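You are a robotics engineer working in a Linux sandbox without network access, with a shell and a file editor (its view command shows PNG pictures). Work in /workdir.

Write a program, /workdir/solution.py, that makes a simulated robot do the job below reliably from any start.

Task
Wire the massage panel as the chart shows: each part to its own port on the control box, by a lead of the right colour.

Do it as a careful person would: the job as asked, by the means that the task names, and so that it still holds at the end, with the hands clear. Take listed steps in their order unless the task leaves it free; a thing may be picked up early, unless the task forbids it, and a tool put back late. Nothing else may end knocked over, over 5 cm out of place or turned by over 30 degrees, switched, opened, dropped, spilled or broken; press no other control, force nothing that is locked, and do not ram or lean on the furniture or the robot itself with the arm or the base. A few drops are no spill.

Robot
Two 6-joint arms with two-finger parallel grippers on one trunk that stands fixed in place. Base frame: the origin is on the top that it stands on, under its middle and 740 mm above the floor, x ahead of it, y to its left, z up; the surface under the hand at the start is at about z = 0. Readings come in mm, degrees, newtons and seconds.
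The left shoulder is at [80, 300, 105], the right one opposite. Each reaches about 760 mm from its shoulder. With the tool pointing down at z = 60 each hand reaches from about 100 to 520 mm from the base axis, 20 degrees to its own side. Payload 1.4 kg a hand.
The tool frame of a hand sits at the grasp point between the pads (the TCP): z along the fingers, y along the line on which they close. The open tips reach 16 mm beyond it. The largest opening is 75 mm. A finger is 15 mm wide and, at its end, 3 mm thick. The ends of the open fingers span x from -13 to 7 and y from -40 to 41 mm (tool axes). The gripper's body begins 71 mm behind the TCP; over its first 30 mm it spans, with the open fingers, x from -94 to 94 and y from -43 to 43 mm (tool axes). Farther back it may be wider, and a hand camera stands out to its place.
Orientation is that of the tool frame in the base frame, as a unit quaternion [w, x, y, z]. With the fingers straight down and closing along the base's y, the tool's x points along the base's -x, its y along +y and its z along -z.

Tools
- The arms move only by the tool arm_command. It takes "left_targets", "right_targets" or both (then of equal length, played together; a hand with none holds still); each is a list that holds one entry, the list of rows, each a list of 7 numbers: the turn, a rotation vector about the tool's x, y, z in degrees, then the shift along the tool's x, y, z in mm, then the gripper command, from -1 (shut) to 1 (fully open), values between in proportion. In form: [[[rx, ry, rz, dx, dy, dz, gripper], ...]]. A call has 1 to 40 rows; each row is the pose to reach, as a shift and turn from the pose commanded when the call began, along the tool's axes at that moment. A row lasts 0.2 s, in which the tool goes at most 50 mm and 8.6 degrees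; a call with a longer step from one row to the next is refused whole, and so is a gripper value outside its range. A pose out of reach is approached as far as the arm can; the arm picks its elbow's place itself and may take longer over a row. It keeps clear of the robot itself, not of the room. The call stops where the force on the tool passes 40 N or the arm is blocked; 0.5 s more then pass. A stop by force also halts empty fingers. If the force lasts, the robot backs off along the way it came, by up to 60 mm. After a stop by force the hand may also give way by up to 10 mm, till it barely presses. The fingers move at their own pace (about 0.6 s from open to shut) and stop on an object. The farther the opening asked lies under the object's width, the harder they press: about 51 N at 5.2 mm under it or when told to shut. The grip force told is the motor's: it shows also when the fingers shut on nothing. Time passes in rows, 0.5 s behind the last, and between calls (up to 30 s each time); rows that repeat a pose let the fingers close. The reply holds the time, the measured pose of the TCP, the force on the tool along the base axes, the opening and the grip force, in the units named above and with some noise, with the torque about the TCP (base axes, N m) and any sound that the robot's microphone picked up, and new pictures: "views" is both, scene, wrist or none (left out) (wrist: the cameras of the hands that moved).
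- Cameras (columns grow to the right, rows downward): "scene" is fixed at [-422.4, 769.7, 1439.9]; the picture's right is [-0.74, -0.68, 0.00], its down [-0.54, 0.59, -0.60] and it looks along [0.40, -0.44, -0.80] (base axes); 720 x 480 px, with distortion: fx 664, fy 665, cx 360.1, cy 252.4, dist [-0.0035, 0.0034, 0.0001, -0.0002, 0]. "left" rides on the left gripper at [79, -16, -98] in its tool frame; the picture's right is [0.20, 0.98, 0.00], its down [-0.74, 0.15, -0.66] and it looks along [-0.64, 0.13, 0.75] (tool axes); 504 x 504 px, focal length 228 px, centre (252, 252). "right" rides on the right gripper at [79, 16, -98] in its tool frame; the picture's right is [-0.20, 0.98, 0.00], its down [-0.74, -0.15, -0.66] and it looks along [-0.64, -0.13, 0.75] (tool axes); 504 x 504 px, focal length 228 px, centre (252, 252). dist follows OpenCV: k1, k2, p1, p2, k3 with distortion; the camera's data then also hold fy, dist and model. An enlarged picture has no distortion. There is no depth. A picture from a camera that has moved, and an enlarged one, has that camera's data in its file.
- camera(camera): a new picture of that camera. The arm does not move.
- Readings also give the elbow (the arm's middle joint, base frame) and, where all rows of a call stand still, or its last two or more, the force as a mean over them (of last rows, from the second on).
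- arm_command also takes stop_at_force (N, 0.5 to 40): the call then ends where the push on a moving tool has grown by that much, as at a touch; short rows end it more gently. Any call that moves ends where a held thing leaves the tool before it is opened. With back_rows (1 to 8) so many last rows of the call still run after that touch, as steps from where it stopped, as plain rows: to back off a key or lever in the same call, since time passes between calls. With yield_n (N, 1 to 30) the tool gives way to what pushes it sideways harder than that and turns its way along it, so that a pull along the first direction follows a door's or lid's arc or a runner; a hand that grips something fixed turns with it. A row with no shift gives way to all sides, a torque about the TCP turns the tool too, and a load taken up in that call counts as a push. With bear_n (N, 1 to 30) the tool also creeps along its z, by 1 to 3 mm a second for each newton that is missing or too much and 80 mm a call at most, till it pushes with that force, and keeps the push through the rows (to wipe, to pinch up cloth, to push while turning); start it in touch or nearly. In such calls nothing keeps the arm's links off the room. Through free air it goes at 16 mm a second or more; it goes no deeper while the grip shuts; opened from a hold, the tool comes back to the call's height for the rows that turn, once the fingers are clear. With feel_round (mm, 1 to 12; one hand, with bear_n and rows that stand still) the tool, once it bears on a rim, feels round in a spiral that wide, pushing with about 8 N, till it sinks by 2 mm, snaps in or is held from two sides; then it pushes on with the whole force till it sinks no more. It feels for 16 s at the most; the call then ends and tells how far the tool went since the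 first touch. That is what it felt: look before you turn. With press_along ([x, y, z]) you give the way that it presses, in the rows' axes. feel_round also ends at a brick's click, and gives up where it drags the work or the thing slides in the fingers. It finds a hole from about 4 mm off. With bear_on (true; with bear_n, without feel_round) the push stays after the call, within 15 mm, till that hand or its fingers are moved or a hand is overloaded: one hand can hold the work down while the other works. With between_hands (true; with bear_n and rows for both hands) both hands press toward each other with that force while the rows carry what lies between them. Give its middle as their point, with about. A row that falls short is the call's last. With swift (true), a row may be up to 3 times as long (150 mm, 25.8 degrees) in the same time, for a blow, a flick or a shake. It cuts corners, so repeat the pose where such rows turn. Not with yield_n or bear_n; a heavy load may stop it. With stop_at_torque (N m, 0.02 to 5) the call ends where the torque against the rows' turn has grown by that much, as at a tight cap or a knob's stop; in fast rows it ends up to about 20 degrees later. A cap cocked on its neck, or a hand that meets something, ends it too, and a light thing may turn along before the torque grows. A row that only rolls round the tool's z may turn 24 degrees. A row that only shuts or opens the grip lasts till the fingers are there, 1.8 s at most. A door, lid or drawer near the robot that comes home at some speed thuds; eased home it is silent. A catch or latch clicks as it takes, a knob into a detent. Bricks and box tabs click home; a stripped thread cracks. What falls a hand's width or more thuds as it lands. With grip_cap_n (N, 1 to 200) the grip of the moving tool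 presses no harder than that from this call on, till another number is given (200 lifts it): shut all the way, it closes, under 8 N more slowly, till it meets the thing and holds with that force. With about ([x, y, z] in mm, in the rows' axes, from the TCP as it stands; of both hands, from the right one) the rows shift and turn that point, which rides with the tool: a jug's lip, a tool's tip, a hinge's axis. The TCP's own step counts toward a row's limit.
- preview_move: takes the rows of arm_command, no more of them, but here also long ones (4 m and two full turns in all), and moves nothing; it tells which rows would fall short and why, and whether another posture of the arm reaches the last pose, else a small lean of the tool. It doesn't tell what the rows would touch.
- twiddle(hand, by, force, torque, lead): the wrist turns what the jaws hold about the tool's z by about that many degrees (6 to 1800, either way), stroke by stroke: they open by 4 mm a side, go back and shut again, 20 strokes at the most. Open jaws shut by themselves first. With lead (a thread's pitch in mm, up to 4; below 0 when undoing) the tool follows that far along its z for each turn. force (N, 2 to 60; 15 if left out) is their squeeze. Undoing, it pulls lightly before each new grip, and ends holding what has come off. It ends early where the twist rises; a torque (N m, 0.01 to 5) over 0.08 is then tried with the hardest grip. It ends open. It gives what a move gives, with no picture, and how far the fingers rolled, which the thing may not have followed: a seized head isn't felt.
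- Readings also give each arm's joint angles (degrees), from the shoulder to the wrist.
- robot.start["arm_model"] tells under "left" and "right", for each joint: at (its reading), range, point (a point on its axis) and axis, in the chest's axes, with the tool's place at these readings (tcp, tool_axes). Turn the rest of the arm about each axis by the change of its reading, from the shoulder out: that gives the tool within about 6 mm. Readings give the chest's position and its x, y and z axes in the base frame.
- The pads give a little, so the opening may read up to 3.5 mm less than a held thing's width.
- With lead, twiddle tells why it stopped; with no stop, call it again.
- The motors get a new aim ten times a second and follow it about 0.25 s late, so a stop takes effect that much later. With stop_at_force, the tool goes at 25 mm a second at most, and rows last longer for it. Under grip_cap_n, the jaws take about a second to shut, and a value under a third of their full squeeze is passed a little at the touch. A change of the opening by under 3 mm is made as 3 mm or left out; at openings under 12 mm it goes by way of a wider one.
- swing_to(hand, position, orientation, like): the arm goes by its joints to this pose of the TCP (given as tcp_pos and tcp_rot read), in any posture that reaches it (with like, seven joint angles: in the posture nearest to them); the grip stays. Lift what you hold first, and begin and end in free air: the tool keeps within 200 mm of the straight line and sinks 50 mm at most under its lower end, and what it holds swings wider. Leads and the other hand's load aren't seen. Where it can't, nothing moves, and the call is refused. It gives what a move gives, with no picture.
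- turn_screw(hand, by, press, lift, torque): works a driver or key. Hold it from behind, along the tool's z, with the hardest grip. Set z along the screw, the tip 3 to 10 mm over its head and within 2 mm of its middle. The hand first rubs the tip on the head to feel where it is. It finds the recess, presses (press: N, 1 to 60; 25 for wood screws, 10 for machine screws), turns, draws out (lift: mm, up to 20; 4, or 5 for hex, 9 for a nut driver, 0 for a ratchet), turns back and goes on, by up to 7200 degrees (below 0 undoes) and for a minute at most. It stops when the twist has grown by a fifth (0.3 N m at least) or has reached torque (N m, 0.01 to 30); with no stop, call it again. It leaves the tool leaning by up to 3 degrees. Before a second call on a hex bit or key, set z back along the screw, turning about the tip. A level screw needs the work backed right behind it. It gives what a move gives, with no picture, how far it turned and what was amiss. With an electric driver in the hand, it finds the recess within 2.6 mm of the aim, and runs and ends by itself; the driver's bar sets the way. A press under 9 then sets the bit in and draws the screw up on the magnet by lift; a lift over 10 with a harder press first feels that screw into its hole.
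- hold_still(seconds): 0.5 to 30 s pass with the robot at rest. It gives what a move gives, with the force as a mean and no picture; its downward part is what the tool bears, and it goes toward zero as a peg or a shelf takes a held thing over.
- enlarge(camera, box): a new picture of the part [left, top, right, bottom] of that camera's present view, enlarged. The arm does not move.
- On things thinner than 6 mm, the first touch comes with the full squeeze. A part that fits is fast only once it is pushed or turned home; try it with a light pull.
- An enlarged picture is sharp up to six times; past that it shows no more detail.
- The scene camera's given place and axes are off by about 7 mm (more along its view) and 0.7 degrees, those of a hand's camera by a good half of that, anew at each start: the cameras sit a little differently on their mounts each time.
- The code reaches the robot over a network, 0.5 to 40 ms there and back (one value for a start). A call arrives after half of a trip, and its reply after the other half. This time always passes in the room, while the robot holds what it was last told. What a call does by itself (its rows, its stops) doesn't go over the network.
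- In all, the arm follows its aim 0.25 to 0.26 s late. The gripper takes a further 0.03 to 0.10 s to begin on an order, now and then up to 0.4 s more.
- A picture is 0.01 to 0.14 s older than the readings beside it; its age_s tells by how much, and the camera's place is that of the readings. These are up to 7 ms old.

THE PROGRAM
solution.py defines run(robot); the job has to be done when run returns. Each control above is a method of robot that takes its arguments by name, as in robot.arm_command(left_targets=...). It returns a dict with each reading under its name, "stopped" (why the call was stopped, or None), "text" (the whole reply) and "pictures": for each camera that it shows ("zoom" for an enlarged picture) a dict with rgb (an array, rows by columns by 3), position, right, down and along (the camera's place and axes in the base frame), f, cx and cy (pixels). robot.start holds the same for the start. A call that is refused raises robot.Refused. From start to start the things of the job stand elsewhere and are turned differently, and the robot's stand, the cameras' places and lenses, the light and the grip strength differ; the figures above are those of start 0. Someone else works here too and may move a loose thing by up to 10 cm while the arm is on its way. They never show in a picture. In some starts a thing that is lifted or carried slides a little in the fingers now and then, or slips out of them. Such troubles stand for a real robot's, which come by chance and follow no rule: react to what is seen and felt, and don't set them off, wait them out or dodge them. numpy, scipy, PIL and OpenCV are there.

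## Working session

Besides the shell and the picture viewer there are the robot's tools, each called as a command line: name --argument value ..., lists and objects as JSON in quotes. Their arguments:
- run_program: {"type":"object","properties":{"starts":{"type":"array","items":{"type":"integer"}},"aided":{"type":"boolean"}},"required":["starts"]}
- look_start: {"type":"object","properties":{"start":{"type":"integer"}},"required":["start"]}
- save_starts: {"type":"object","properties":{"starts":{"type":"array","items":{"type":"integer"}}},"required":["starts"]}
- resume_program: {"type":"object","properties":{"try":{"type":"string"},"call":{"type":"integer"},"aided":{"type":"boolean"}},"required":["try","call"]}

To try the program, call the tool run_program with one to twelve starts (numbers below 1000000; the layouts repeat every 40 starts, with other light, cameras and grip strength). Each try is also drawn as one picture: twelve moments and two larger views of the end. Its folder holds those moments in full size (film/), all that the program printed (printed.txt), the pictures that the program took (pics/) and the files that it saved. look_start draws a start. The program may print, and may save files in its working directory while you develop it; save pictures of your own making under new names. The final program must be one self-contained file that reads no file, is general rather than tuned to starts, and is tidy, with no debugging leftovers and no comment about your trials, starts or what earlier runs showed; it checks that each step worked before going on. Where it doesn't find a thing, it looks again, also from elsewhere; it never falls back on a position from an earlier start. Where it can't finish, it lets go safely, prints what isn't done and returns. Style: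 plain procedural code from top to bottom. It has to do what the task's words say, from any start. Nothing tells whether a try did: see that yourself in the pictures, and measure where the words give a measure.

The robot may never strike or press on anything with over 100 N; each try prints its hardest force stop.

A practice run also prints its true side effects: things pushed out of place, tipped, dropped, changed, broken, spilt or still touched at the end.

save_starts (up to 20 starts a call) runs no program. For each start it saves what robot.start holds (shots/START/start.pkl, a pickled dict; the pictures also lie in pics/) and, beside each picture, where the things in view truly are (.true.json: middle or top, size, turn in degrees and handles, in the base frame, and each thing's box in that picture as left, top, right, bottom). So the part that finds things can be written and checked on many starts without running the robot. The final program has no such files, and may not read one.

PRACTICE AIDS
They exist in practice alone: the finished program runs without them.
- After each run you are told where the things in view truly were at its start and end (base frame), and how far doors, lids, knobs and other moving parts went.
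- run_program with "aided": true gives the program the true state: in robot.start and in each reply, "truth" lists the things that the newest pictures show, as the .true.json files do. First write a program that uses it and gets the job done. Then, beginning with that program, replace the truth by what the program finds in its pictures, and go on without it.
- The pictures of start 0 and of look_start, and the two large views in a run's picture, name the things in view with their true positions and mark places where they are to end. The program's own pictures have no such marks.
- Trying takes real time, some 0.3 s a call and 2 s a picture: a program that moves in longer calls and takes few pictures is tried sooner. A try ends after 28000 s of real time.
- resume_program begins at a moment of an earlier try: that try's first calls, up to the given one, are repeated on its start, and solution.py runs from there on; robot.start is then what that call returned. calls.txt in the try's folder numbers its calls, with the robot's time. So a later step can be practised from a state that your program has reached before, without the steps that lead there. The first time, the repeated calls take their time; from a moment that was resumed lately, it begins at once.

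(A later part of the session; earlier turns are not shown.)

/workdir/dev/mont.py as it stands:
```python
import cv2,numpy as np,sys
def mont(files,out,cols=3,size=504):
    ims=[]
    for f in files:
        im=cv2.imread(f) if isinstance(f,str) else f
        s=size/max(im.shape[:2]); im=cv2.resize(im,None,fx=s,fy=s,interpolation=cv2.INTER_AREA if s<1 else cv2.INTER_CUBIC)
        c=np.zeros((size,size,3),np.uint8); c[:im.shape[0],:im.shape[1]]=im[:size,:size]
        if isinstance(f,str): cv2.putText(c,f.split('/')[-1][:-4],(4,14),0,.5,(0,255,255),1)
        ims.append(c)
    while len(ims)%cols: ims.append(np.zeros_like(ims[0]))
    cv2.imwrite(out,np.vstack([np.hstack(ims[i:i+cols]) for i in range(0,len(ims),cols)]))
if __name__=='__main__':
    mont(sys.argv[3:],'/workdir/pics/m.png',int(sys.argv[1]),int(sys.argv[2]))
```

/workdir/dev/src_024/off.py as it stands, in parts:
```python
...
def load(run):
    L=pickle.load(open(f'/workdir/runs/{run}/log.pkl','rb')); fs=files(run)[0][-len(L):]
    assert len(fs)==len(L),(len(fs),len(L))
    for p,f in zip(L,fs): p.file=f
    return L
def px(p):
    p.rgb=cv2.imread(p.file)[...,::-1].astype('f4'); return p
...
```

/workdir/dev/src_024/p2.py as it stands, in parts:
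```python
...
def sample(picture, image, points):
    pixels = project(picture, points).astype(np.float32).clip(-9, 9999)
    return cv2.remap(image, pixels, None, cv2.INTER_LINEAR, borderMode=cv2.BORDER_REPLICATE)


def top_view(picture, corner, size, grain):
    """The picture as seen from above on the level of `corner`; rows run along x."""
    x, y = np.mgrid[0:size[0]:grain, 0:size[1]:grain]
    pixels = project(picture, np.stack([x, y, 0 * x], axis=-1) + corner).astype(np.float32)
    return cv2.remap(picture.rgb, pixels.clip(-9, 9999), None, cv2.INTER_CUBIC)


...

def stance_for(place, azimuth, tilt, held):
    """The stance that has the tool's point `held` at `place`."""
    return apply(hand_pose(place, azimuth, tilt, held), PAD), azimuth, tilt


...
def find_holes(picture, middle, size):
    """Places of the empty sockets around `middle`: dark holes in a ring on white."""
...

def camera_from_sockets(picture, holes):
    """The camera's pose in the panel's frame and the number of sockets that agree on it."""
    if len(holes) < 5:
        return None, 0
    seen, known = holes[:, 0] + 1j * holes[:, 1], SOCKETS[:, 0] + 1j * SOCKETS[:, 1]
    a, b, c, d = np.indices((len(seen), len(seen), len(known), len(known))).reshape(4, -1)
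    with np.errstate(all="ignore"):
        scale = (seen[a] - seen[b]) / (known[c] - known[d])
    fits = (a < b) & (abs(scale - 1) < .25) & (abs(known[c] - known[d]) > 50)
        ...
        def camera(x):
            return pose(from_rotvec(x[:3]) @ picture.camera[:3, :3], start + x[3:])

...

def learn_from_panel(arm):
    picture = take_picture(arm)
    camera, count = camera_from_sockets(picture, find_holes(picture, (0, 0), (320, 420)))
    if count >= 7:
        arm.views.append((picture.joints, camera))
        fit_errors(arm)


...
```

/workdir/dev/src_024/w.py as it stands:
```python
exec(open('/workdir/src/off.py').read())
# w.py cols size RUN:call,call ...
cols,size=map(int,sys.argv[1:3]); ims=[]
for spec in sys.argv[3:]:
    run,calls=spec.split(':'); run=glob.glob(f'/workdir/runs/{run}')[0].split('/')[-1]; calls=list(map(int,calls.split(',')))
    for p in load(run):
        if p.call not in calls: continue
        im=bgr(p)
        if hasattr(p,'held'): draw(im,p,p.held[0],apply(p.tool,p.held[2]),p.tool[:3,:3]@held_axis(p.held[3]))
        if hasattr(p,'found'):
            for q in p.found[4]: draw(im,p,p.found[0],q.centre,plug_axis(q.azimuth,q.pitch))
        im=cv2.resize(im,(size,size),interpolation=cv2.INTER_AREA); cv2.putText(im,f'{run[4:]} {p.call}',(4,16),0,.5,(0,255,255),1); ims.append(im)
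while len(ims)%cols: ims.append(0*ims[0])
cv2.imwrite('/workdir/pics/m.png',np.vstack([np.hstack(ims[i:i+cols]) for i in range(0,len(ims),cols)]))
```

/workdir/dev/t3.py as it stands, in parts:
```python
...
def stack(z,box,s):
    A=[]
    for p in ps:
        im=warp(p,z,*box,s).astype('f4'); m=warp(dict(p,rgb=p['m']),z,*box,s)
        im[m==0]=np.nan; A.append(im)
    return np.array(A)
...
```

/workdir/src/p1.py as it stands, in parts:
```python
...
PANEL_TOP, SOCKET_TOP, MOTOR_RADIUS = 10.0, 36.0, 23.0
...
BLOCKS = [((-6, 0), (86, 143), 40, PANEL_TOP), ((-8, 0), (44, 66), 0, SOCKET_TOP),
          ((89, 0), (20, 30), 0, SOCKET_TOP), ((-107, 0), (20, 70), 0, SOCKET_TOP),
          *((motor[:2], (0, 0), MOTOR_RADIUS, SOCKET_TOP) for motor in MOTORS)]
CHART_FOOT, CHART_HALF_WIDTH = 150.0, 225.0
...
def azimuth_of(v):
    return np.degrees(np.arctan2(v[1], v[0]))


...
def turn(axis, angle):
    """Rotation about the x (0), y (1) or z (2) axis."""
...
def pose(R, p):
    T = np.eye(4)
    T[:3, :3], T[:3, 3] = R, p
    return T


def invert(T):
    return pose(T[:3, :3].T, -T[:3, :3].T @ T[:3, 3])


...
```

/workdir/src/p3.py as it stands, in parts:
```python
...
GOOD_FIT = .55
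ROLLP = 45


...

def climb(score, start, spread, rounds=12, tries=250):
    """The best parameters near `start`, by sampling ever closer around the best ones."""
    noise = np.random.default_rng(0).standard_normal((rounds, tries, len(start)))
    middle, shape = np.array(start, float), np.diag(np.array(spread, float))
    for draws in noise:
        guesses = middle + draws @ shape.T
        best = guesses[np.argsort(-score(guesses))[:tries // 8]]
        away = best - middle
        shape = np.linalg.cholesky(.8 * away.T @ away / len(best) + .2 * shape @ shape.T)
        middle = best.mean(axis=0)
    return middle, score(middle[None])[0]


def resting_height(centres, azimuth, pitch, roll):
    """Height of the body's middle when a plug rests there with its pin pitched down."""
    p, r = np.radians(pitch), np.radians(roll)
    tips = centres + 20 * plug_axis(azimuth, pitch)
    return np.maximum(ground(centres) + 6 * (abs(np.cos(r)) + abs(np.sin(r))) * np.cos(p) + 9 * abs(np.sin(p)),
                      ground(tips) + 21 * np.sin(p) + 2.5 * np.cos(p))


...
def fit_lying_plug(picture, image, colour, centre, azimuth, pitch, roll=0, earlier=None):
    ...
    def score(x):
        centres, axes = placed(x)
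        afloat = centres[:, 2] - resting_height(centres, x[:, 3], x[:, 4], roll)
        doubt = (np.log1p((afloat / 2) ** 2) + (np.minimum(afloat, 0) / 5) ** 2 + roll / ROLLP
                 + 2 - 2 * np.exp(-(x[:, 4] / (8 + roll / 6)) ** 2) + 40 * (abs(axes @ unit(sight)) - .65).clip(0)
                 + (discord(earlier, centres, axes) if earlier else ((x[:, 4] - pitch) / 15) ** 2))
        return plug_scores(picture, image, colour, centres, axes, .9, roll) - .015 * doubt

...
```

```bash
cd /workdir/runs; for r in 024* 025* 026*; do echo "## $r"; cat $r/printed.txt | head -12; grep -c . $r/calls.txt; done; cat ../src/off.py; cat ../src/pan.py; ls 026_start3 | head -50
```

```text
## 024_start14
HEAT: the plug sits badly in the fingers.
All seven parts are wired.
726
## 024_start19
HAND: the free end is not to be seen.
HAND: the free end is not to be seen.
HAND: the free end is not to be seen.
enough
214
## 024_start2
BATT: the plug can't be taken where it was seen.
BATT: the plug can't be taken where it was seen.
BATT: the free end is not to be seen.
enough
124
## 024_start3
M2: stopped in row 1 (right hand): the held thing left the tool; the commanded pose is now the measured one.
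M2: the free end is not to be seen.
M2: the free end is not to be seen.
enough
418
## 025_start14
['t: 0.9', 'left_tcp_pos: [397.3, 297.6, 155.3]', 'left_tcp_rot: [0.001, -0.001, 1.0, -0.002]', 'left_joint angles: [0.2, 25.7, 0.0, 66.0, 88.2, 89.8, 0.4]', 'left hand out of reach, approached as far as the arm can: row 2 (row 2: joint 4 at its end (1 is at the shoulder); short by 22.0 mm and 0.0 degrees)', "left joints allow a turn about the tool's z of: [120.0, -120.0]"] None
['t: 2.1', 'left_tcp_pos: [397.4, 297.3, 124.3]', 'left_tcp_rot: [-0.001, -0.001, 1.0, -0.002]', 'left_joint angles: [0.3, 24.7, 0.0, 74.6, 80.8, 89.8, 0.4]', "left joints allow a turn about the tool's z of: [120.0, -120.0]"] None
['t: 3.0', 'left_tcp_pos: [396.9, 297.6, 155.2]', 'left_tcp_rot: [0.004, -0.002, 1.0, -0.004]', 'left_joint angles: [0.1, 25.1, 0.0, 66.8, 87.6, 89.5, 0.3]', 'left hand out of reach, approached as far as the arm can: row 2 (row 2: joint 4 at its end (1 is at the shoulder); short by 9.0 mm and 0.0 degrees)', "left joints allow a turn about the tool's z of: [120.0, -120.0]"] None
['t: 3.7', 'left_tcp_pos: [396.8, 297.7, 155.1]', 'left_tcp_rot: [0.004, -0.002, 1.0, -0.003]', 'left_mean force: [0.99, 0.0, 0.46]', 'left_joint angles: [0.1, 25.1, 0.0, 66.8, 87.6, 89.6, 0.3]', "left joints allow a turn about the tool's z of: [120.0, -120.0]"] None
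4
## 026_start0
HAND: the plug did not go in.
HAND: no blue lead is in reach.
HAND: no blue lead is in reach.
HAND: no blue lead is in reach.
HAND: no blue lead is in reach.
HAND: stopped in row 2 (left hand): the force on the tool passed its limit at 53 N (the readings are from after the stop); the commanded pose is now the measured one.
enough
704
## 026_start1
M1: the fingers missed the plug.
M2: the plug did not go in.
M3: the fingers missed the seated plug.
M3: the plug sits badly in the fingers.
M3: the plug can't be taken where it was seen.
M3: stopped in row 1 (right hand): the force on the tool passed its limit at 47 N (the readings are from after the stop); the commanded pose is now the measured one.
enough
762
## 026_start19
M4: no grey lead is in reach.
M4: no grey lead is in reach.
M4: no grey lead is in reach.
M4: no grey lead is in reach.
M4: no grey lead is in reach.
M4: no grey lead is in reach.
enough
1210
## 026_start2
HAND: the plug did not go in.
HAND: the plug did not go in.
HAND: the plug did not go in.
HAND: the plug did not go in.
HAND: the fingers missed the plug.
HAND: the plug did not go in.
enough
753
## 026_start3
M2: the plug is not in the fingers.
M4: the plug did not go in.
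M4: the plug can't be taken where it was seen.
All seven parts are wired.
947
## 026_start4
M1: the plug did not go in.
M1: stopped in row 6 (left hand): the held thing left the tool; the commanded pose is now the measured one.
M1: stopped in row 1 (left hand): the held thing left the tool; the commanded pose is now the measured one.
M3: the plug did not go in.
HEAT: the plug did not go in.
HEAT: the plug did not go in.
enough
1110
## 026_start5
M2: the plug sits badly in the fingers.
M3: the plug did not go in.
M3: the plug sits badly in the fingers.
M3: the plug can't be taken where it was seen.
M3: the fingers missed the plug.
M3: the fingers missed the plug.
enough
916
## 026_start6
M1: the plug did not go in.
M1: the plug did not go in.
M2: the plug sits badly in the fingers.
M2: the plug can't be taken where it was seen.
M2: the plug can't be taken where it was seen.
M2: the plug did not go in.
enough
862
import sys,glob,pickle,os
sys.path.insert(0,'/workdir/dev')
from mont import mont
for _f in ('p1','p2','p3','p4'):
    if os.path.exists(f'/workdir/src/{_f}.py'): exec(compile(open(f'/workdir/src/{_f}.py').read(),_f,'exec'))
def note(*a): pass
np.set_printoptions(precision=2, suppress=True, linewidth=170)
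def files(run):
    import json
    fs=sorted((f for f in glob.glob(f'/workdir/runs/{run}/pics/*.png') if '/000_' not in f),key=lambda f:int(f.split('/')[-1].split('_')[0]))
    scene=[f for f in fs if 'scene' in f or cv2.imread(f).shape[:2]!=(504,504)]
    return [f for f in fs if f not in scene],[f for f in scene if 'zoom' in f]
def load(run):
    L=pickle.load(open(f'/workdir/runs/{run}/log.pkl','rb')); fs=files(run)[0][-len(L):]
    assert len(fs)==len(L),(len(fs),len(L))
    for p,f in zip(L,fs): p.file=f
    return L
def px(p):
    p.rgb=cv2.imread(p.file)[...,::-1].astype('f4'); return p
def bgr(p): return np.ascontiguousarray((255*(px(p).rgb[...,::-1]/255)**.8).astype('u1'))
def fake(p): return SimpleNamespace(name=p.arm,reply={p.arm+'_finger_gap':p.gap},table=getattr(p,'table',None),mount=p.mount,error=p.error)
def draw(im,p,colour,c,axis,col=(0,255,0)):
    n=unit(np.cross(axis,c-p.camera[:3,3])); r=PINS[colour][1]; t=nose(colour)
    h=[(t,r*.6),(t-2,r),(12,r),(12,6),(-12,6),(-12,3.6),(-20,2.5)]
    P=[c+s*axis+u*n for s,u in h]+[c+s*axis-u*n for s,u in h[::-1]]
    cv2.polylines(im,[(project(p,np.array(P))*16).astype('i4')],True,col,1,cv2.LINE_AA,4)
exec(open('/workdir/src/off.py').read())
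# pan.py RUN: where the panel shows in each check picture, and true seated plugs
run=sys.argv[1]; last=None
for p in load(run):
    T=[t for t in p.truth if t['centre'][2]>44 and t['centre'][2]<52 and t.get('tilt',90)<8 or (t['centre'][2]>44 and t['centre'][2]<52 and t.get('tilt',90)>172)]
    s=' '.join(f"{t['name'][0]}({t['centre'][0]:.0f},{t['centre'][1]:.0f},{t['centre'][2]:.0f})" for t in T if t['name'][0]=='y')
    if s and s!=last: print(p.call,s,end=' | '); last=s
print()
calls.txt
film
film.png
job137.pkl
job181.pkl
job213.pkl
job259.pkl
job303.pkl
job350.pkl
job397.pkl
job428.pkl
job43.pkl
job459.pkl
job496.pkl
job543.pkl
job590.pkl
job636.pkl
job684.pkl
job729.pkl
job838.pkl
job849.pkl
job898.pkl
job90.pkl
log.pkl
notes.txt
pics
printed.txt
scenes.pkl
solution.py
```

View /workdir/start0/pics/000_scene.png

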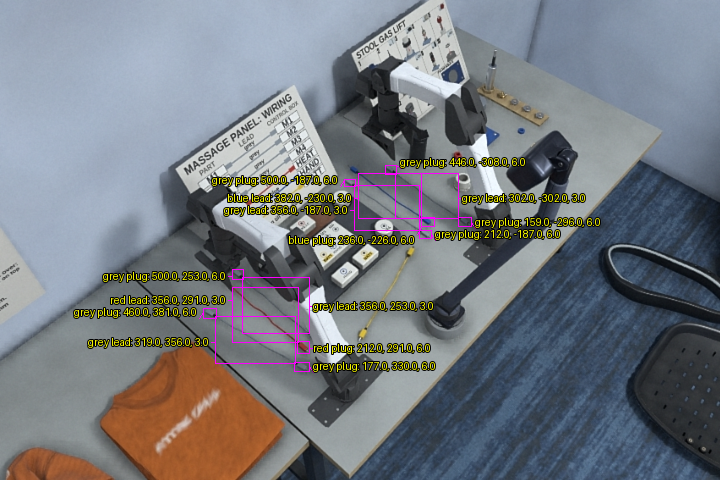

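View /workdir/runs/026_start3/film.png

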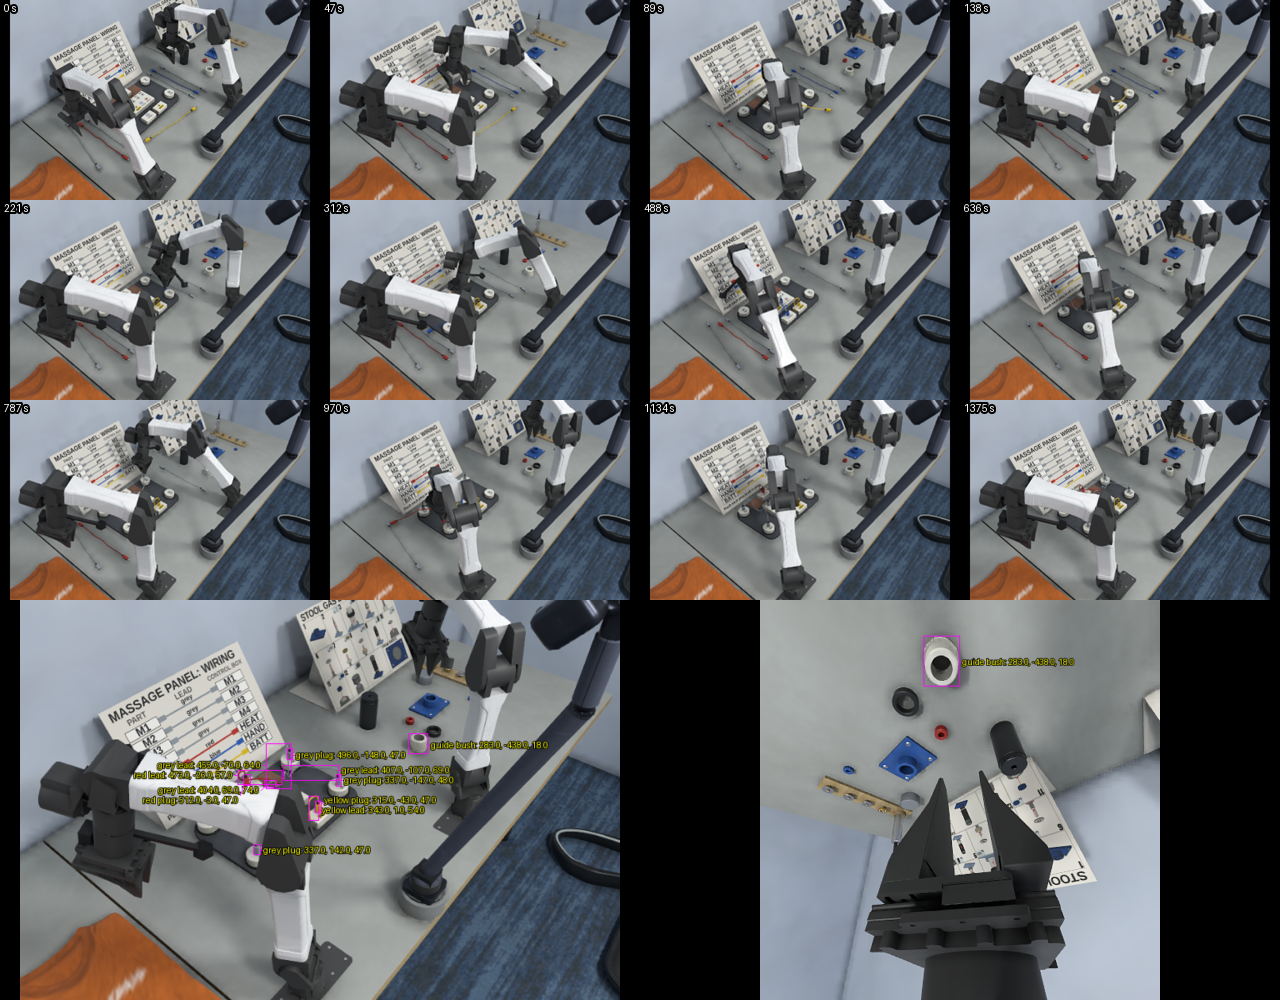

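```bash
cd /workdir/src; sed -n 1,125p ../runs/026_start3/notes.txt | cut -c1-190
```

```text
43 ===== BATT 0 t 64.5
43 plans [[left {azimuth=90 tilt=17 cost=75.2 spot=(-10.0 -179.0 15.0)}] [right {azimuth=140 tilt=17 cost=125.2 spot=(-10.0 -179.0 15.0)}]]
47  look left (-170.0 145.0 6.0) [{centre=(-179.9 130.5 5.6) azimuth=80.6 pitch=-0.11 fit=0.98}]
49 pick {centre=(-179.8 129.8 5.4) azimuth=79.9 pitch=-0.37 fit=1.05} {cost=0.00 point=(-181.0 122.9 5.4) azimuth=79.9 tilt=-15 gap=28.0 back=7}
54   probe (0.1 0.2 0.5) [0.40 -3.2 8.2]
56   gap 10.9 58.6
58   held {angle=76.0 ahead=6.2 fit=2.7} tilt 91.2 []
58 wall [(-86.0 122.8 36.0) 75]
60   held {angle=76.8 ahead=6.2 fit=2.6} tilt 59.6 []
64   push 2.0 (0.4 -5.5 17.8) [-1.20 -1.30 -0.40] 5.8
65   held {angle=28.0 ahead=3.8 fit=2.5} tilt 8.9 []
66   push 5.8 (2.0 -1.1 16.4) [0.50 -2.5 0.30] 6.2
67   held {angle=19.5 ahead=2.8 fit=2.4} tilt 0.5 []
70   held {angle=18.0 ahead=2.6 fit=2.7} tilt 0.9 []
70  fitting {cost=0.00 azimuth=90 tilt=20.0}
80   held {angle=18.8 ahead=2.6 fit=2.8} tilt 1.0 []
82    ring (-0.7 2.0 0.0) 0.80
82   hop 0 aim (0.0 -7.5 -4.5) tip (-0.1 -7.2 0.8) miss (-0.7 10.3) [0.50 -0.20 10.4]
85    ring (-0.8 1.6 0.0) 0.64
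85   hop 1 aim (-0.7 2.8 -3.7) tip (-0.7 2.5 -0.9) miss (0.0 -1.9) [0.10 -0.50 4.5]
86 [heard: snap]
86   feel (-1.9 1.0 -11.6) [-1.20 5.1 25.5] [heard: snap]
90 ===== BATT 1 t 130.6
95  look right (-10.0 -179.0 15.0) [{centre=(-43.7 -167.2 21.9) azimuth=311.6 pitch=28.1 fit=1.04}]
95 free {centre=(-43.7 -167.2 21.9) azimuth=311.6 pitch=28.1 fit=1.04} right {wall=[(-80.0 -122.0 36.0) 270] azimuth=-135.0 tilt=17 cost=50.4}
98 pick {centre=(-43.7 -165.3 21.2) azimuth=311.9 pitch=26.2 fit=1.11} {cost=25.0 point=(-47.9 -160.7 24.3) azimuth=311.9 tilt=10 gap=28.0 back=7}
101   probe (1.1 -1.0 -1.2) [0.80 -0.20 3.1]
103   gap 10.9 57.8
105   held {angle=75.0 ahead=5.4 fit=2.8} tilt 65.0 []
108   held {angle=75.8 ahead=5.4 fit=2.9} tilt 58.6 []
112   push 2.0 (4.3 6.3 16.9) [0.70 1.10 -0.30] 6.5
113   held {angle=32.0 ahead=4.4 fit=2.3} tilt 13.0 []
114   push 7.0 (4.4 2.1 17.8) [1.10 2.4 0.50] 6.5
115   held {angle=22.5 ahead=3.6 fit=2.3} tilt 3.5 []
116   push 9.2 (4.6 -1.3 17.0) [1.6 2.0 0.70] 7.1
117   held {angle=15.8 ahead=2.8 fit=2.3} tilt 3.3 []
120   held {angle=15.3 ahead=2.8 fit=2.7} tilt 2.0 []
120  fitting {cost=0.00 azimuth=-135.0 tilt=17.2}
124   held {angle=15.7 ahead=2.6 fit=2.7} tilt 1.5 []
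126    ring (-1.6 -1.1 0.0) 0.68
126   hop 0 aim (5.3 5.3 -4.5) tip (3.6 4.0 0.8) miss (-5.8 -5.6) [-2.5 -1.7 13.8]
129    ring (-0.4 -0.3 0.0) 0.48
129   hop 1 aim (-0.5 -0.3 -3.7) tip (-1.6 -1.5 -1.7) miss (2.6 2.3) [0.60 0.90 3.6]
130 [heard: snap]
130   feel (-1.6 -1.5 -12.2) [-4.2 -1.7 24.7] [heard: snap]
137 check 10 []
137 ===== HAND 0 t 194.8
137 plans [[left {azimuth=-120 tilt=17 cost=114.6 spot=(-10.0 215.0 15.0)}] [right {azimuth=-90 tilt=17 cost=84.6 spot=(-10.0 215.0 15.0)}]]
139  look right (-170.0 -290.0 6.0) [{centre=(-172.2 -259.2 6.1) azimuth=179.6 pitch=-3.1 fit=0.94}]
141 pick {centre=(-172.2 -258.3 5.4) azimuth=180.1 pitch=-0.52 fit=1.03} {cost=0.00 point=(-165.2 -258.3 5.4) azimuth=180.1 tilt=-15 gap=28.0 back=7}
144   probe (0.6 0.3 -1.0) [2.7 -0.30 5.6]
146   gap 10.9 58.0
148   held {angle=71.9 ahead=6.8 fit=2.6} tilt 87.2 []
148 wall [(-57.0 -145.0 36.0) 180]
150   held {angle=78.3 ahead=6.6 fit=2.8} tilt 61.3 []
154   push 2.0 (6.6 -0.5 22.1) [2.1 0.30 0.20] 6.2
155   held {angle=29.0 ahead=4.8 fit=2.4} tilt 10.2 []
156   push 6.1 (2.9 -0.3 22.1) [1.6 -0.60 0.70] 5.8
157   held {angle=23.0 ahead=4.4 fit=2.3} tilt 4.1 []
158   push 8.4 (0.7 -1.1 21.4) [3.8 1.30 0.10] 6.3
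159   held {angle=19.0 ahead=4.0 fit=2.4} tilt 0.6 []
162   held {angle=19.5 ahead=4.0 fit=2.7} tilt 2.5 []
162  fitting {cost=0.00 azimuth=-90 tilt=21.5}
171   held {angle=20.7 ahead=4.2 fit=2.5} tilt 0.9 []
173    ring (-0.3 -0.5 0.0) 0.76
173   hop 0 aim (0.0 7.5 -4.5) tip (-0.9 8.1 1.4) miss (0.4 -10.1) [0.20 0.00 9.1]
176    ring (0.3 -0.1 0.0) 0.68
176   hop 1 aim (0.4 -2.6 -3.1) tip (0.6 -2.1 -1.0) miss (-0.1 3.2) [0.60 0.90 1.9]
177 [heard: snap]
177   feel (-0.8 -0.3 -15.9) [-2.9 -4.3 26.0] [heard: snap]
181 ===== HAND 1 t 256.8
186  look left (-10.0 215.0 15.0) [{centre=(-2.7 206.2 7.5) azimuth=103.0 pitch=15.6 fit=1.03}]
186 free {centre=(-2.7 206.2 7.5) azimuth=103.0 pitch=15.6 fit=1.03} left {wall=[(-74.0 122.8 36.0) 105] azimuth=152.2 tilt=17 cost=26.1}
186 FORCED UNPLUG
186 plans [[left {azimuth=-120 tilt=17 cost=114.6 spot=(-10.0 215.0 15.0)}] [right {azimuth=-90 tilt=17 cost=84.6 spot=(-10.0 215.0 15.0)}]]
194 [heard: pop]
195   held {angle=20.7 ahead=2.4 fit=2.5} tilt 1.9 []
195 wall [(-80.0 -122.0 36.0) 270]
195  fitting {cost=0.00 azimuth=-90 tilt=22.7}
203   held {angle=20.7 ahead=2.4 fit=2.5} tilt 2.2 []
205    ring (-0.6 -0.2 0.0) 0.76
205   hop 0 aim (0.0 7.5 -4.5) tip (-1.5 7.6 1.3) miss (0.7 -9.4) [-0.20 -0.10 8.4]
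208    ring (-0.2 -0.2 0.0) 0.69
208   hop 1 aim (0.7 -1.9 -3.2) tip (-0.0 -1.9 -1.1) miss (-0.0 3.0) [0.50 -0.20 2.0]
209 [heard: snap]
209   feel (-1.5 0.3 -16.4) [-2.1 -4.4 25.9] [heard: snap]
213 ===== HAND 1 t 317.1
217  look left (-10.0 215.0 15.0) [{centre=(-19.6 202.9 5.8) azimuth=78.5 pitch=0.03 fit=1.07}]
217 free {centre=(-19.6 202.9 5.8) azimuth=78.5 pitch=0.03 fit=1.07} left {wall=[(-80.0 122.0 36.0) 90] azimuth=152.2 tilt=17 cost=40.4}
219 pick {centre=(-19.6 203.0 7.1) azimuth=74.8 pitch=6.1 fit=1.10} {cost=15.0 point=(-21.4 196.3 7.8) azimuth=74.8 tilt=0 gap=28.0 back=7}
224   probe (0.4 -0.7 -0.4) [0.60 0.00 3.4]
226   gap 10.9 57.9
228   held {angle=82.7 ahead=6.0 fit=2.5} tilt 82.5 []
231   held {angle=81.9 ahead=6.2 fit=2.7} tilt 65.1 []
235   push 2.0 (3.2 -5.2 22.1) [-0.30 -1.7 -0.90] 6.3
236   held {angle=27.0 ahead=4.0 fit=2.3} tilt 8.4 []
237   push 5.5 (3.4 -1.0 21.3) [2.2 -2.2 0.10] 6.5
238   held {angle=20.0 ahead=3.6 fit=2.3} tilt 1.5 []
241   held {angle=21.0 ahead=3.6 fit=2.7} tilt 4.0 []
241  fitting {cost=0.00 azimuth=152.2 tilt=23.0}
245   held {angle=21.4 ahead=3.4 fit=2.7} tilt 1.4 []
247    ring (-3.4 -0.7 0.0) 0.81
247   hop 0 aim (6.6 -3.5 -4.5) tip (8.2 -1.7 0.4) miss (-12.1 1.2) [-2.3 1.7 16.3]
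250    ring (-2.9 -1.8 0.0) 0.71
250   hop 1 aim (-5.5 -2.3 -4.1) tip (-3.9 -1.1 -3.8) miss (5.6 -2.4) [-0.80 0.70 4.7]
251 [heard: snap]
251   feel (-3.7 -0.5 -17.1) [-4.0 4.6 24.5] [heard: snap]
259 check 8 []
259 ===== M1 0 t 385.5
259 plans [[left {azimuth=-110 tilt=17 cost=81.4 spot=(-10.0 263.0 15.0)}] [right {azimuth=-90 tilt=17 cost=75.8 spot=(-10.0 263.0 15.0)}]]
261  look right (-170.0 -290.0 6.0) [{centre=(-189.6 -300.2 8.2) azimuth=181.5 pitch=18.8 fit=0.65} {centre=(-172.9 -221.5 5.9) azimuth=178.8 pitch=1.9 fit=0.65}]
263 pick {centre=(-171.5 -220.9 3.1) azimuth=180.7 pitch=-0.03 fit=0.80} {cost=0.00 point=(-164.5 -220.8 3.1) azimuth=180.7 tilt=-15 gap=28.0 back=7}
266   probe (0.9 -0.2 0.8) [3.7 1.30 9.5]
268   gap 10.9 57.8
270   held {angle=75.0 ahead=7.4 fit=1.9} tilt 89.8 [90]
270 wall [(-57.0 -145.0 36.0) 180]
272   held {angle=79.0 ahead=7.2 fit=2.3} tilt 62.5 [60]
276   push 2.0 (7.5 0.0 18.3) [2.2 0.80 0.10] 4.8
277   held {angle=31.0 ahead=5.4 fit=2.1} tilt 11.9 [16]
278   push 6.7 (2.0 -0.3 17.7) [1.8 0.40 0.90] 5.0
279   held {angle=22.0 ahead=4.6 fit=2.1} tilt 3.1 [6]
280   push 8.7 (-0.0 -0.7 17.1) [1.6 0.20 1.00] 4.7
281   held {angle=17.5 ahead=4.2 fit=2.0} tilt 1.6 [2]
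284   held {angle=18.0 ahead=4.4 fit=2.4} tilt 0.8 [4]
284  fitting {cost=0.00 azimuth=-90 tilt=20.0}
```

```bash
cd /workdir/src; cat > c.py <<'E'
exec(open('/workdir/src/off.py').read())
for run in sys.argv[1:]:
    print(run,[(p.call,p.arm[0]) for p in load(run) if p.tag=='check_sockets'])
E
python3 c.py 026_start0 026_start2 026_start3 026_start19 026_start4; grep -h "STOP" ../runs/026*/notes.txt | cut -c1-130
```

```text
026_start0 [(146, 'l')]
026_start2 [(136, 'l')]
026_start3 [(137, 'r'), (259, 'r'), (350, 'r'), (543, 'r'), (636, 'r'), (729, 'r'), (946, 'r')]
026_start19 [(120, 'l'), (236, 'l'), (324, 'l'), (443, 'l'), (532, 'l'), (620, 'l')]
026_start4 [(138, 'l'), (291, 'l'), (560, 'l'), (678, 'l'), (890, 'l')]
189 STOP stopped in row 1 (right hand): the force on the tool passed its limit at 40 N (the readings are from after the stop); the
694 STOP stopped in row 2 (left hand): the force on the tool passed its limit at 53 N (the readings are from after the stop); the 
186 STOP stopped in row 2 (right hand): the force on the tool passed its limit at 40 N (the readings are from after the stop); the
633 STOP stopped in row 1 (right hand): the force on the tool passed its limit at 42 N (the readings are from after the stop); the
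705 STOP stopped in row 1 (right hand): the force on the tool passed its limit at 40 N (the readings are from after the stop); the
758 STOP stopped in row 1 (right hand): the force on the tool passed its limit at 47 N (the readings are from after the stop); the
614 STOP stopped in row 1 (left hand): the force on the tool passed its limit at 40 N (the readings are from after the stop); the 
425 STOP stopped in row 1 (left hand): the force on the tool passed its limit at 40 N (the readings are from after the stop); the 
493 STOP stopped in row 1 (left hand): the force on the tool passed its limit at 47 N (the readings are from after the stop); the 
681 STOP stopped in row 1 (left hand): the force on the tool passed its limit at 40 N (the readings are from after the stop); the 
214 STOP stopped in row 1 (right hand): the force on the tool passed its limit at 43 N (the readings are from after the stop); the
433 STOP stopped in row 6 (left hand): the held thing left the tool; the commanded pose is now the measured one
465 STOP stopped in row 1 (left hand): the held thing left the tool; the commanded pose is now the measured one
631 STOP stopped in row 1 (right hand): the force on the tool passed its limit at 51 N (the readings are from after the stop); the
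661 STOP stopped in row 1 (left hand): the force on the tool passed its limit at 40 N (the readings are from after the stop); the 
```

```bash
cd /workdir/src; python3 w.py 3 500 026_start0:146 026_start3:137,543,946 026_start19:620 026_start4:890; for s in 1:633 2:614 3:425 5:631; do r=${s%:*}; c=${s#*:}; echo "# $r"; awk -v a=$((c-6)) -v b=$((c+1)) '$1>=a && $1<=b' ../runs/026_start$r/notes.txt | cut -c1-170; done; grep -n "STOP" ../runs/026*/notes.txt | cut -c1-50
```

```text
# 1
628    ring (-0.3 -2.9 0.0) 0.52
628   hop 0 aim (-1.7 7.3 -4.5) tip (-2.0 6.5 -0.4) miss (1.7 -8.9) [1.20 -0.10 7.9]
631    ring (0.1 -2.9 0.0) 0.36
631   hop 1 aim (-0.0 -1.6 -4.9) tip (0.4 -1.9 -3.5) miss (-0.7 3.4) [1.8 0.60 5.0]
632 [heard: snap]
632   feel (-2.9 -0.4 -13.8) [0.00 -4.5 24.2] [heard: snap stops so far: 1, the hardest at 40 N]
633 STOP stopped in row 1 (right hand): the force on the tool passed its limit at 42 N (the readings are from after the stop); the commanded pose is now the measured one
# 2
614 ===== HAND 0 t 842.3
614 plans [[left {azimuth=-110 tilt=17 cost=104.6 spot=(-10.0 215.0 15.0)}] [right {azimuth=-90 tilt=17 cost=123.6 spot=(-10.0 215.0 15.0)}]]
# 3
420    ring (-0.6 2.3 0.0) 0.49
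420   hop 0 aim (2.6 -7.0 -4.5) tip (3.8 -6.2 -0.0) miss (-4.4 8.5) [0.30 0.10 8.1]
423    ring (-0.4 2.0 0.0) 0.36
423   hop 1 aim (-1.9 1.4 -4.5) tip (-0.3 2.3 -2.7) miss (1.4 -3.4) [0.30 -1.10 3.2]
424 [heard: snap]
424   feel (-1.8 0.4 -13.5) [-4.4 3.3 25.5] [heard: snap]
425 STOP stopped in row 1 (left hand): the force on the tool passed its limit at 40 N (the readings are from after the stop); the commanded pose is now the measured one
# 5
625   held {angle=26.0 ahead=3.2 fit=1.5} tilt 6.9 [48]
626   push 9.3 (1.9 2.4 16.3) [1.7 -0.40 3.7] 5.1
627   held {angle=28.5 ahead=3.4 fit=1.5} tilt 9.2 [48]
628   push 13.2 (-5.2 1.4 14.6) [1.40 0.00 -0.20] 4.7
629   held {angle=27.8 ahead=3.4 fit=1.41} tilt 9.4 [51]
630   push 17.0 (-6.9 1.9 16.0) [2.7 0.30 1.8] 5.5
631   held {angle=30.4 ahead=3.8 fit=1.42} tilt 11.6 [51]
632   push 21.5 (-13.4 1.0 15.5) [2.0 0.90 2.3] 4.9
../runs/026_start0/notes.txt:81:189 STOP stopped i
../runs/026_start0/notes.txt:438:694 STOP stopped 
../runs/026_start1/notes.txt:76:186 STOP stopped i
../runs/026_start1/notes.txt:316:633 STOP stopped 
../runs/026_start1/notes.txt:348:705 STOP stopped 
../runs/026_start1/notes.txt:371:758 STOP stopped 
../runs/026_start19/notes.txt:312:614 STOP stopped
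../runs/026_start3/notes.txt:195:425 STOP stopped 
../runs/026_start3/notes.txt:228:493 STOP stopped 
../runs/026_start3/notes.txt:327:681 STOP stopped 
../runs/026_start4/notes.txt:86:214 STOP stopped i
../runs/026_start4/notes.txt:212:433 STOP stopped 
../runs/026_start4/notes.txt:230:465 STOP stopped 
../runs/026_start4/notes.txt:323:631 STOP stopped 
../runs/026_start6/notes.txt:338:661 STOP stopped 
```

View /workdir/pics/m.png

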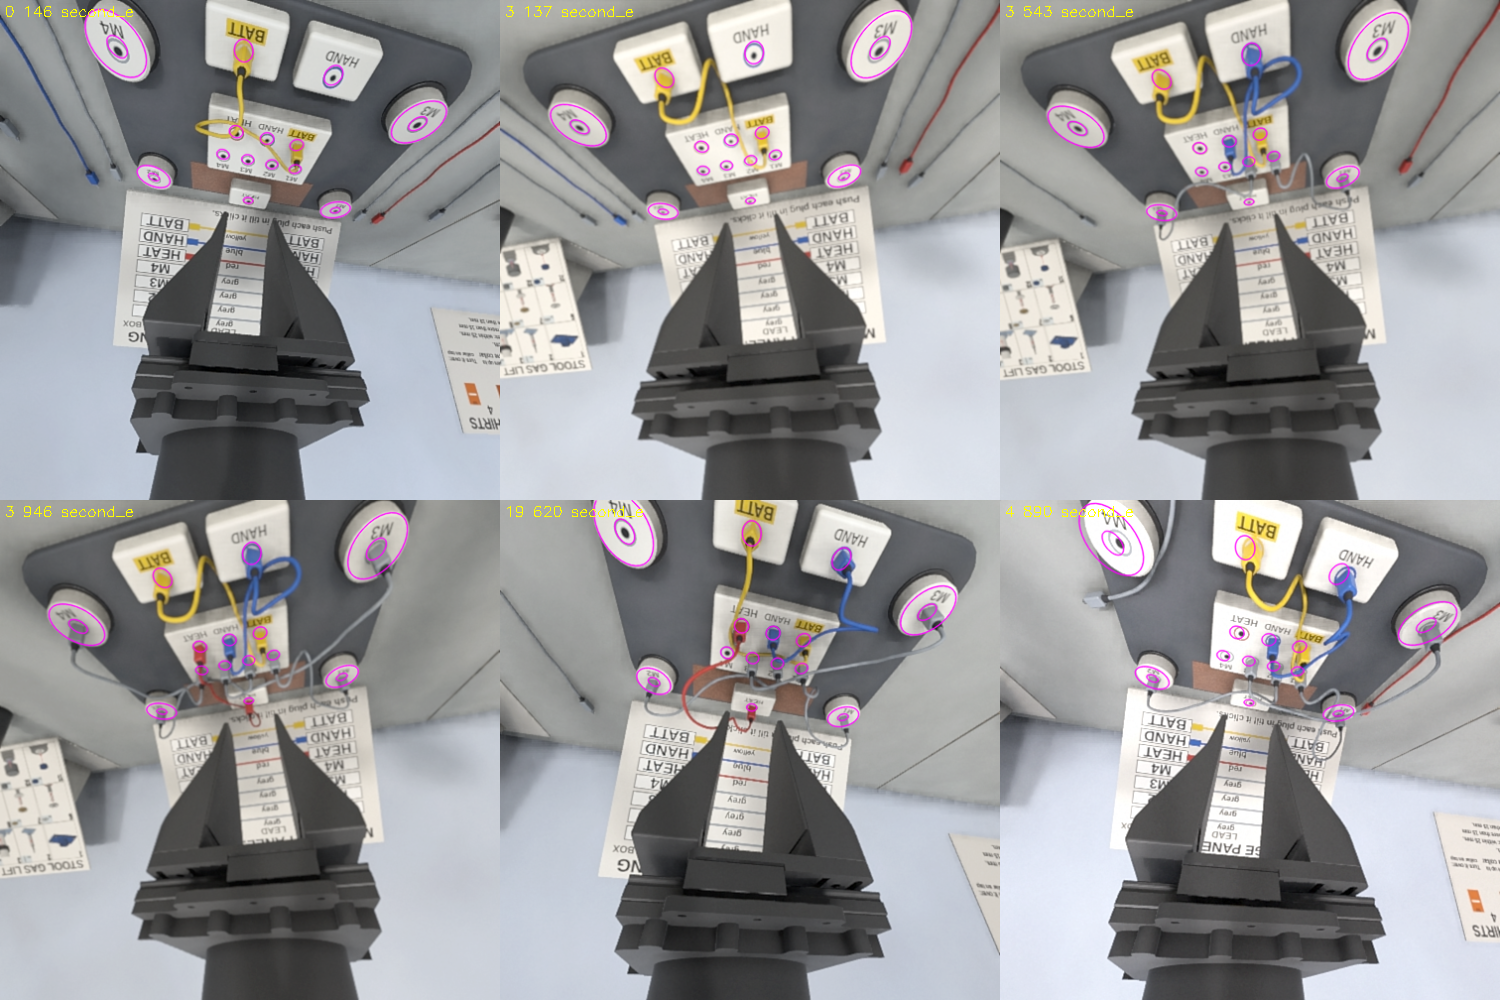

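```bash
cd /workdir/src; cat > c.py <<'E'
exec(open('/workdir/src/off.py').read())
L=[p for p in load('026_start3') if p.tag=='learn_from_panel']
print([(p.call,p.arm) for p in L])
ims=[]
for p in (L[3],L[10]):
    px(p)
    cam,n=camera_from_sockets(p,find_holes(p,(0,0),(320,420))); p.camera=cam; print(n,cam[:3,3])
    v=top_view(p,np.array([-150,-200,36.]),(300,400),.5).clip(0,255).astype('u1')[...,::-1].copy()
    for x in range(-140,150,20): cv2.line(v,(0,(x+150)*2),(8,(x+150)*2),(0,255,255)); cv2.putText(v,str(x),(10,(x+150)*2+4),0,.35,(0,255,255))
    for y in range(-180,200,20): cv2.line(v,((y+200)*2,0),((y+200)*2,8),(0,255,255)); cv2.putText(v,str(y),((y+200)*2-12,20),0,.35,(0,255,255))
    for m,h in (((-8,0),(44,66)),((89,0),(20,30)),((-107,40),(24,30)),((-107,-40),(24,30))):
        cv2.rectangle(v,(2*(m[1]-h[1]+200),2*(m[0]-h[0]+150)),(2*(m[1]+h[1]+200),2*(m[0]+h[0]+150)),(255,0,255))
    ims.append(v)
cv2.imwrite('/workdir/pics/m.png',np.hstack(ims))
E
python3 c.py
```

```text
[(5, 'left'), (7, 'left'), (9, 'left'), (11, 'left'), (13, 'left'), (15, 'left'), (17, 'left'), (25, 'right'), (27, 'right'), (29, 'right'), (31, 'right'), (33, 'right'), (35, 'right'), (37, 'right')]
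10 [-56.27  83.7  210.  ]
11 [-78.38   2.37 217.4 ]
```

View /workdir/pics/m.png

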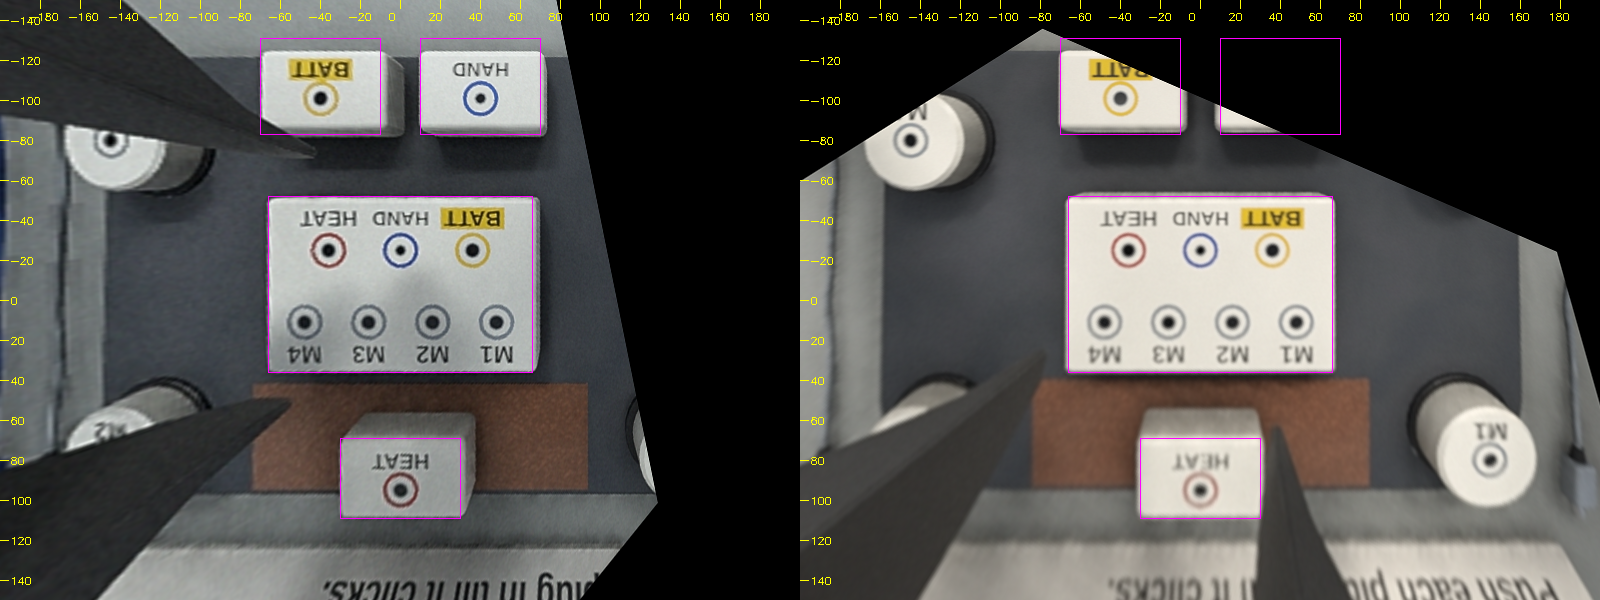

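```bash
cd /workdir/src; mkdir -p ../dev/src_026b && cp p?.py dbg.py ../dev/src_026b/; python3 - <<'E'
s=open('p1.py').read()
s=s.replace('''          ((89, 0), (20, 30), 0, SOCKET_TOP), ((-107, 0), (20, 70), 0, SOCKET_TOP),
''','''          *((middle, (20, 30), 0, SOCKET_TOP) for middle in ((89, 0), (-105, 40), (-105, -40))),
''')
open('p1.py','w').write(s)
s=open('p3.py').read()
a=s.index('def climb('); b=s.index('def resting_height')
climb=s[a:b]; s=s[:a]+s[b:]
s=s.replace('ROLLP = 45\n','').replace('roll / ROLLP','roll / 45')
open('p3.py','w').write(s)
s=open('p2.py').read()
s=s.replace('def stance_for(',climb+'def stance_for(')
s=s.replace('def camera_from_sockets(','''def white_rims():
    """Points around the panel's white blocks and their outward normals, as complex numbers."""
    rims = []
    for middle, half, radius, _ in BLOCKS[1:]:
        for way in np.exp(1j * np.radians(np.arange(5, 360, 10))):
            if radius:
                rims.append((complex(*middle) + radius * way, way))
            else:
                across, along = abs(way.real), abs(way.imag)
                normal = np.sign(way.real) if across > along else 1j * np.sign(way.imag)
                rims.append((complex(*middle) + complex(half[0] * way.real, half[1] * way.imag)
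                             / max(across, along), normal))
    return np.array(rims).T


def find_panel_shift(picture):
    """How far the panel has been shifted and turned, by the outlines of its white blocks, and the fit."""
    rims, normals = white_rims()
    eye = complex(*picture.camera[:2, 3])

    def score(x, image, slack):
        turned = np.exp(1j * np.radians(x[:, 2:]))
        points, outward = x[:, :1] + 1j * x[:, 1:2] + turned * rims, turned * normals
        z = np.where(((eye - points) / outward).real > 0, PANEL_TOP + 2, SOCKET_TOP)
        inner, outer = (sample(picture, image, np.stack([p.real, p.imag, z], axis=-1))
                        for p in (points - slack * outward, points + slack * outward))
        return np.tanh(2 * (inner - outer)).mean(axis=1)

    coarse, fine = (np.log(cv2.GaussianBlur(picture.rgb.min(axis=2), (0, 0), blur) + 8) for blur in (2.5, .7))
    guesses = np.mgrid[-112:113:8., -112:113:8., -42:43:6.].reshape(3, -1).T
    best = guesses[score(guesses, coarse, 8).argmax()]
    best, _ = climb(lambda x: score(x, coarse, 4), best, [5, 5, 3], 8)
    return climb(lambda x: score(x, fine, 1.5), best, [2, 2, 1], 8)


def camera_from_sockets(''')
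open('p2.py','w').write(s)
E
cat > c.py <<'E'
exec(open('/workdir/src/off.py').read())
import time
rng=np.random.default_rng(0)
for run in sys.argv[1:]:
    for p in load(run):
        if p.tag!='check_sockets': continue
        px(p); t=time.time(); x,s=find_panel_shift(p); t=time.time()-t
        d=rng.uniform(-1,1,3)*[90,90,35]; M=pose(turn(2,d[2]),[d[0],d[1],0]); p.camera=M@p.camera
        y,s2=find_panel_shift(p); B=invert(M)@pose(turn(2,y[2]),[y[0],y[1],0])
        Y=[t_['centre'][:2] for t_ in p.truth if t_['name'][0]=='y']
        print(run,p.call,p.arm[0],x.round(1),'%.2f'%s,'|',B[:2,3].round(1),'%.1f %.2f'%(azimuth_of(B[:3,0]),s2),'%.1fs'%t,Y)
E
python3 c.py 026_start0 026_start1 026_start2 026_start3 026_start19 026_start4 026_start5 026_start6
```

```text
026_start0 146 l [2.5 0.7 0.3] 0.67 | [2.5 0.8] 0.3 0.67 0.7s []
026_start1 142 l [2.3 0.2 0.4] 0.62 | [2.3 0.2] 0.4 0.62 0.7s []
026_start1 266 l [ 1.5 -0.7  0.2] 0.62 | [ 1.5 -0.7] 0.2 0.62 0.5s []
026_start1 370 l [ 1.7 -0.5  0.3] 0.59 | [ 1.7 -0.5] 0.3 0.59 0.4s []
026_start1 641 l [2.4 0.  0.4] 0.56 | [2.4 0. ] 0.4 0.56 0.4s []
026_start2 136 l [1.5 1.6 0.3] 0.73 | [1.5 1.6] 0.3 0.73 0.5s []
026_start3 137 r [ 2.  -1.2 -0.3] 0.61 | [ 2.  -1.1] -0.3 0.61 0.7s []
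026_start3 259 r [ 1.4 -1.1 -0.3] 0.62 | [ 1.4 -1.1] -0.3 0.62 0.4s []
026_start3 350 r [ 2.2 -1.4 -0.3] 0.59 | [ 2.2 -1.4] -0.3 0.59 0.6s []
026_start3 543 r [ 1.   0.2 -0.2] 0.58 | [1.  0.3] -0.1 0.58 0.4s []
026_start3 636 r [ 1.5 -1.5 -0.4] 0.56 | [ 1.5 -1.4] -0.4 0.56 0.5s []
026_start3 729 r [ 2.  -1.  -0.3] 0.54 | [ 2. -1.] -0.3 0.54 0.4s []
026_start3 946 r [ 1.6 -0.8 -0.3] 0.54 | [ 1.6 -0.8] -0.3 0.54 0.4s []
026_start19 120 l [ 0.4 -0.2  0.2] 0.68 | [ 0.4 -0.2] 0.2 0.68 0.6s []
026_start19 236 l [ 0.3 -0.6  0.1] 0.68 | [ 0.3 -0.6] 0.1 0.68 0.4s []
026_start19 324 l [ 0.2 -0.6  0. ] 0.67 | [ 0.2 -0.6] 0.0 0.67 0.4s []
026_start19 443 l [ 0.4 -0.2  0.1] 0.65 | [ 0.4 -0.2] 0.1 0.65 0.4s []
026_start19 532 l [ 0.1 -0.7  0.1] 0.63 | [ 0.1 -0.7] 0.1 0.63 0.4s []
026_start19 620 l [0.4 0.3 0.1] 0.61 | [0.4 0.3] 0.1 0.61 0.4s []
026_start4 138 l [1.7 0.8 0.3] 0.64 | [1.7 0.8] 0.3 0.64 0.7s []
026_start4 291 l [ 1.2  4.2 -0.9] 0.64 | [1.2 4.2] -0.9 0.64 0.4s []
026_start4 560 l [ 1.   4.5 -0.8] 0.60 | [1.  4.5] -0.8 0.60 0.4s []
026_start4 678 l [ 1.2  4.8 -0.7] 0.56 | [1.2 4.8] -0.7 0.56 0.4s []
026_start4 890 l [ 1.1  4.3 -0.9] 0.58 | [1.1 4.3] -0.9 0.58 0.4s []
026_start5 140 l [3.  1.6 0.3] 0.64 | [3.  1.6] 0.3 0.64 0.7s []
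026_start5 265 l [2.2 0.4 0.1] 0.62 | [2.2 0.4] 0.1 0.62 0.5s []
026_start5 358 l [2.1 0.6 0.2] 0.60 | [2.1 0.6] 0.2 0.60 0.5s []
026_start5 601 l [3.4 1.5 0.4] 0.59 | [3.4 1.5] 0.4 0.59 0.4s []
026_start6 146 l [1.6 0.6 0.3] 0.64 | [1.6 0.6] 0.3 0.64 0.7s []
026_start6 281 l [-6.8  1.6  0.8] 0.62 | [-6.8  1.6] 0.8 0.62 0.4s []
026_start6 668 l [-6.9  1.9  0.8] 0.61 | [-6.9  1.9] 0.8 0.61 0.4s []
```

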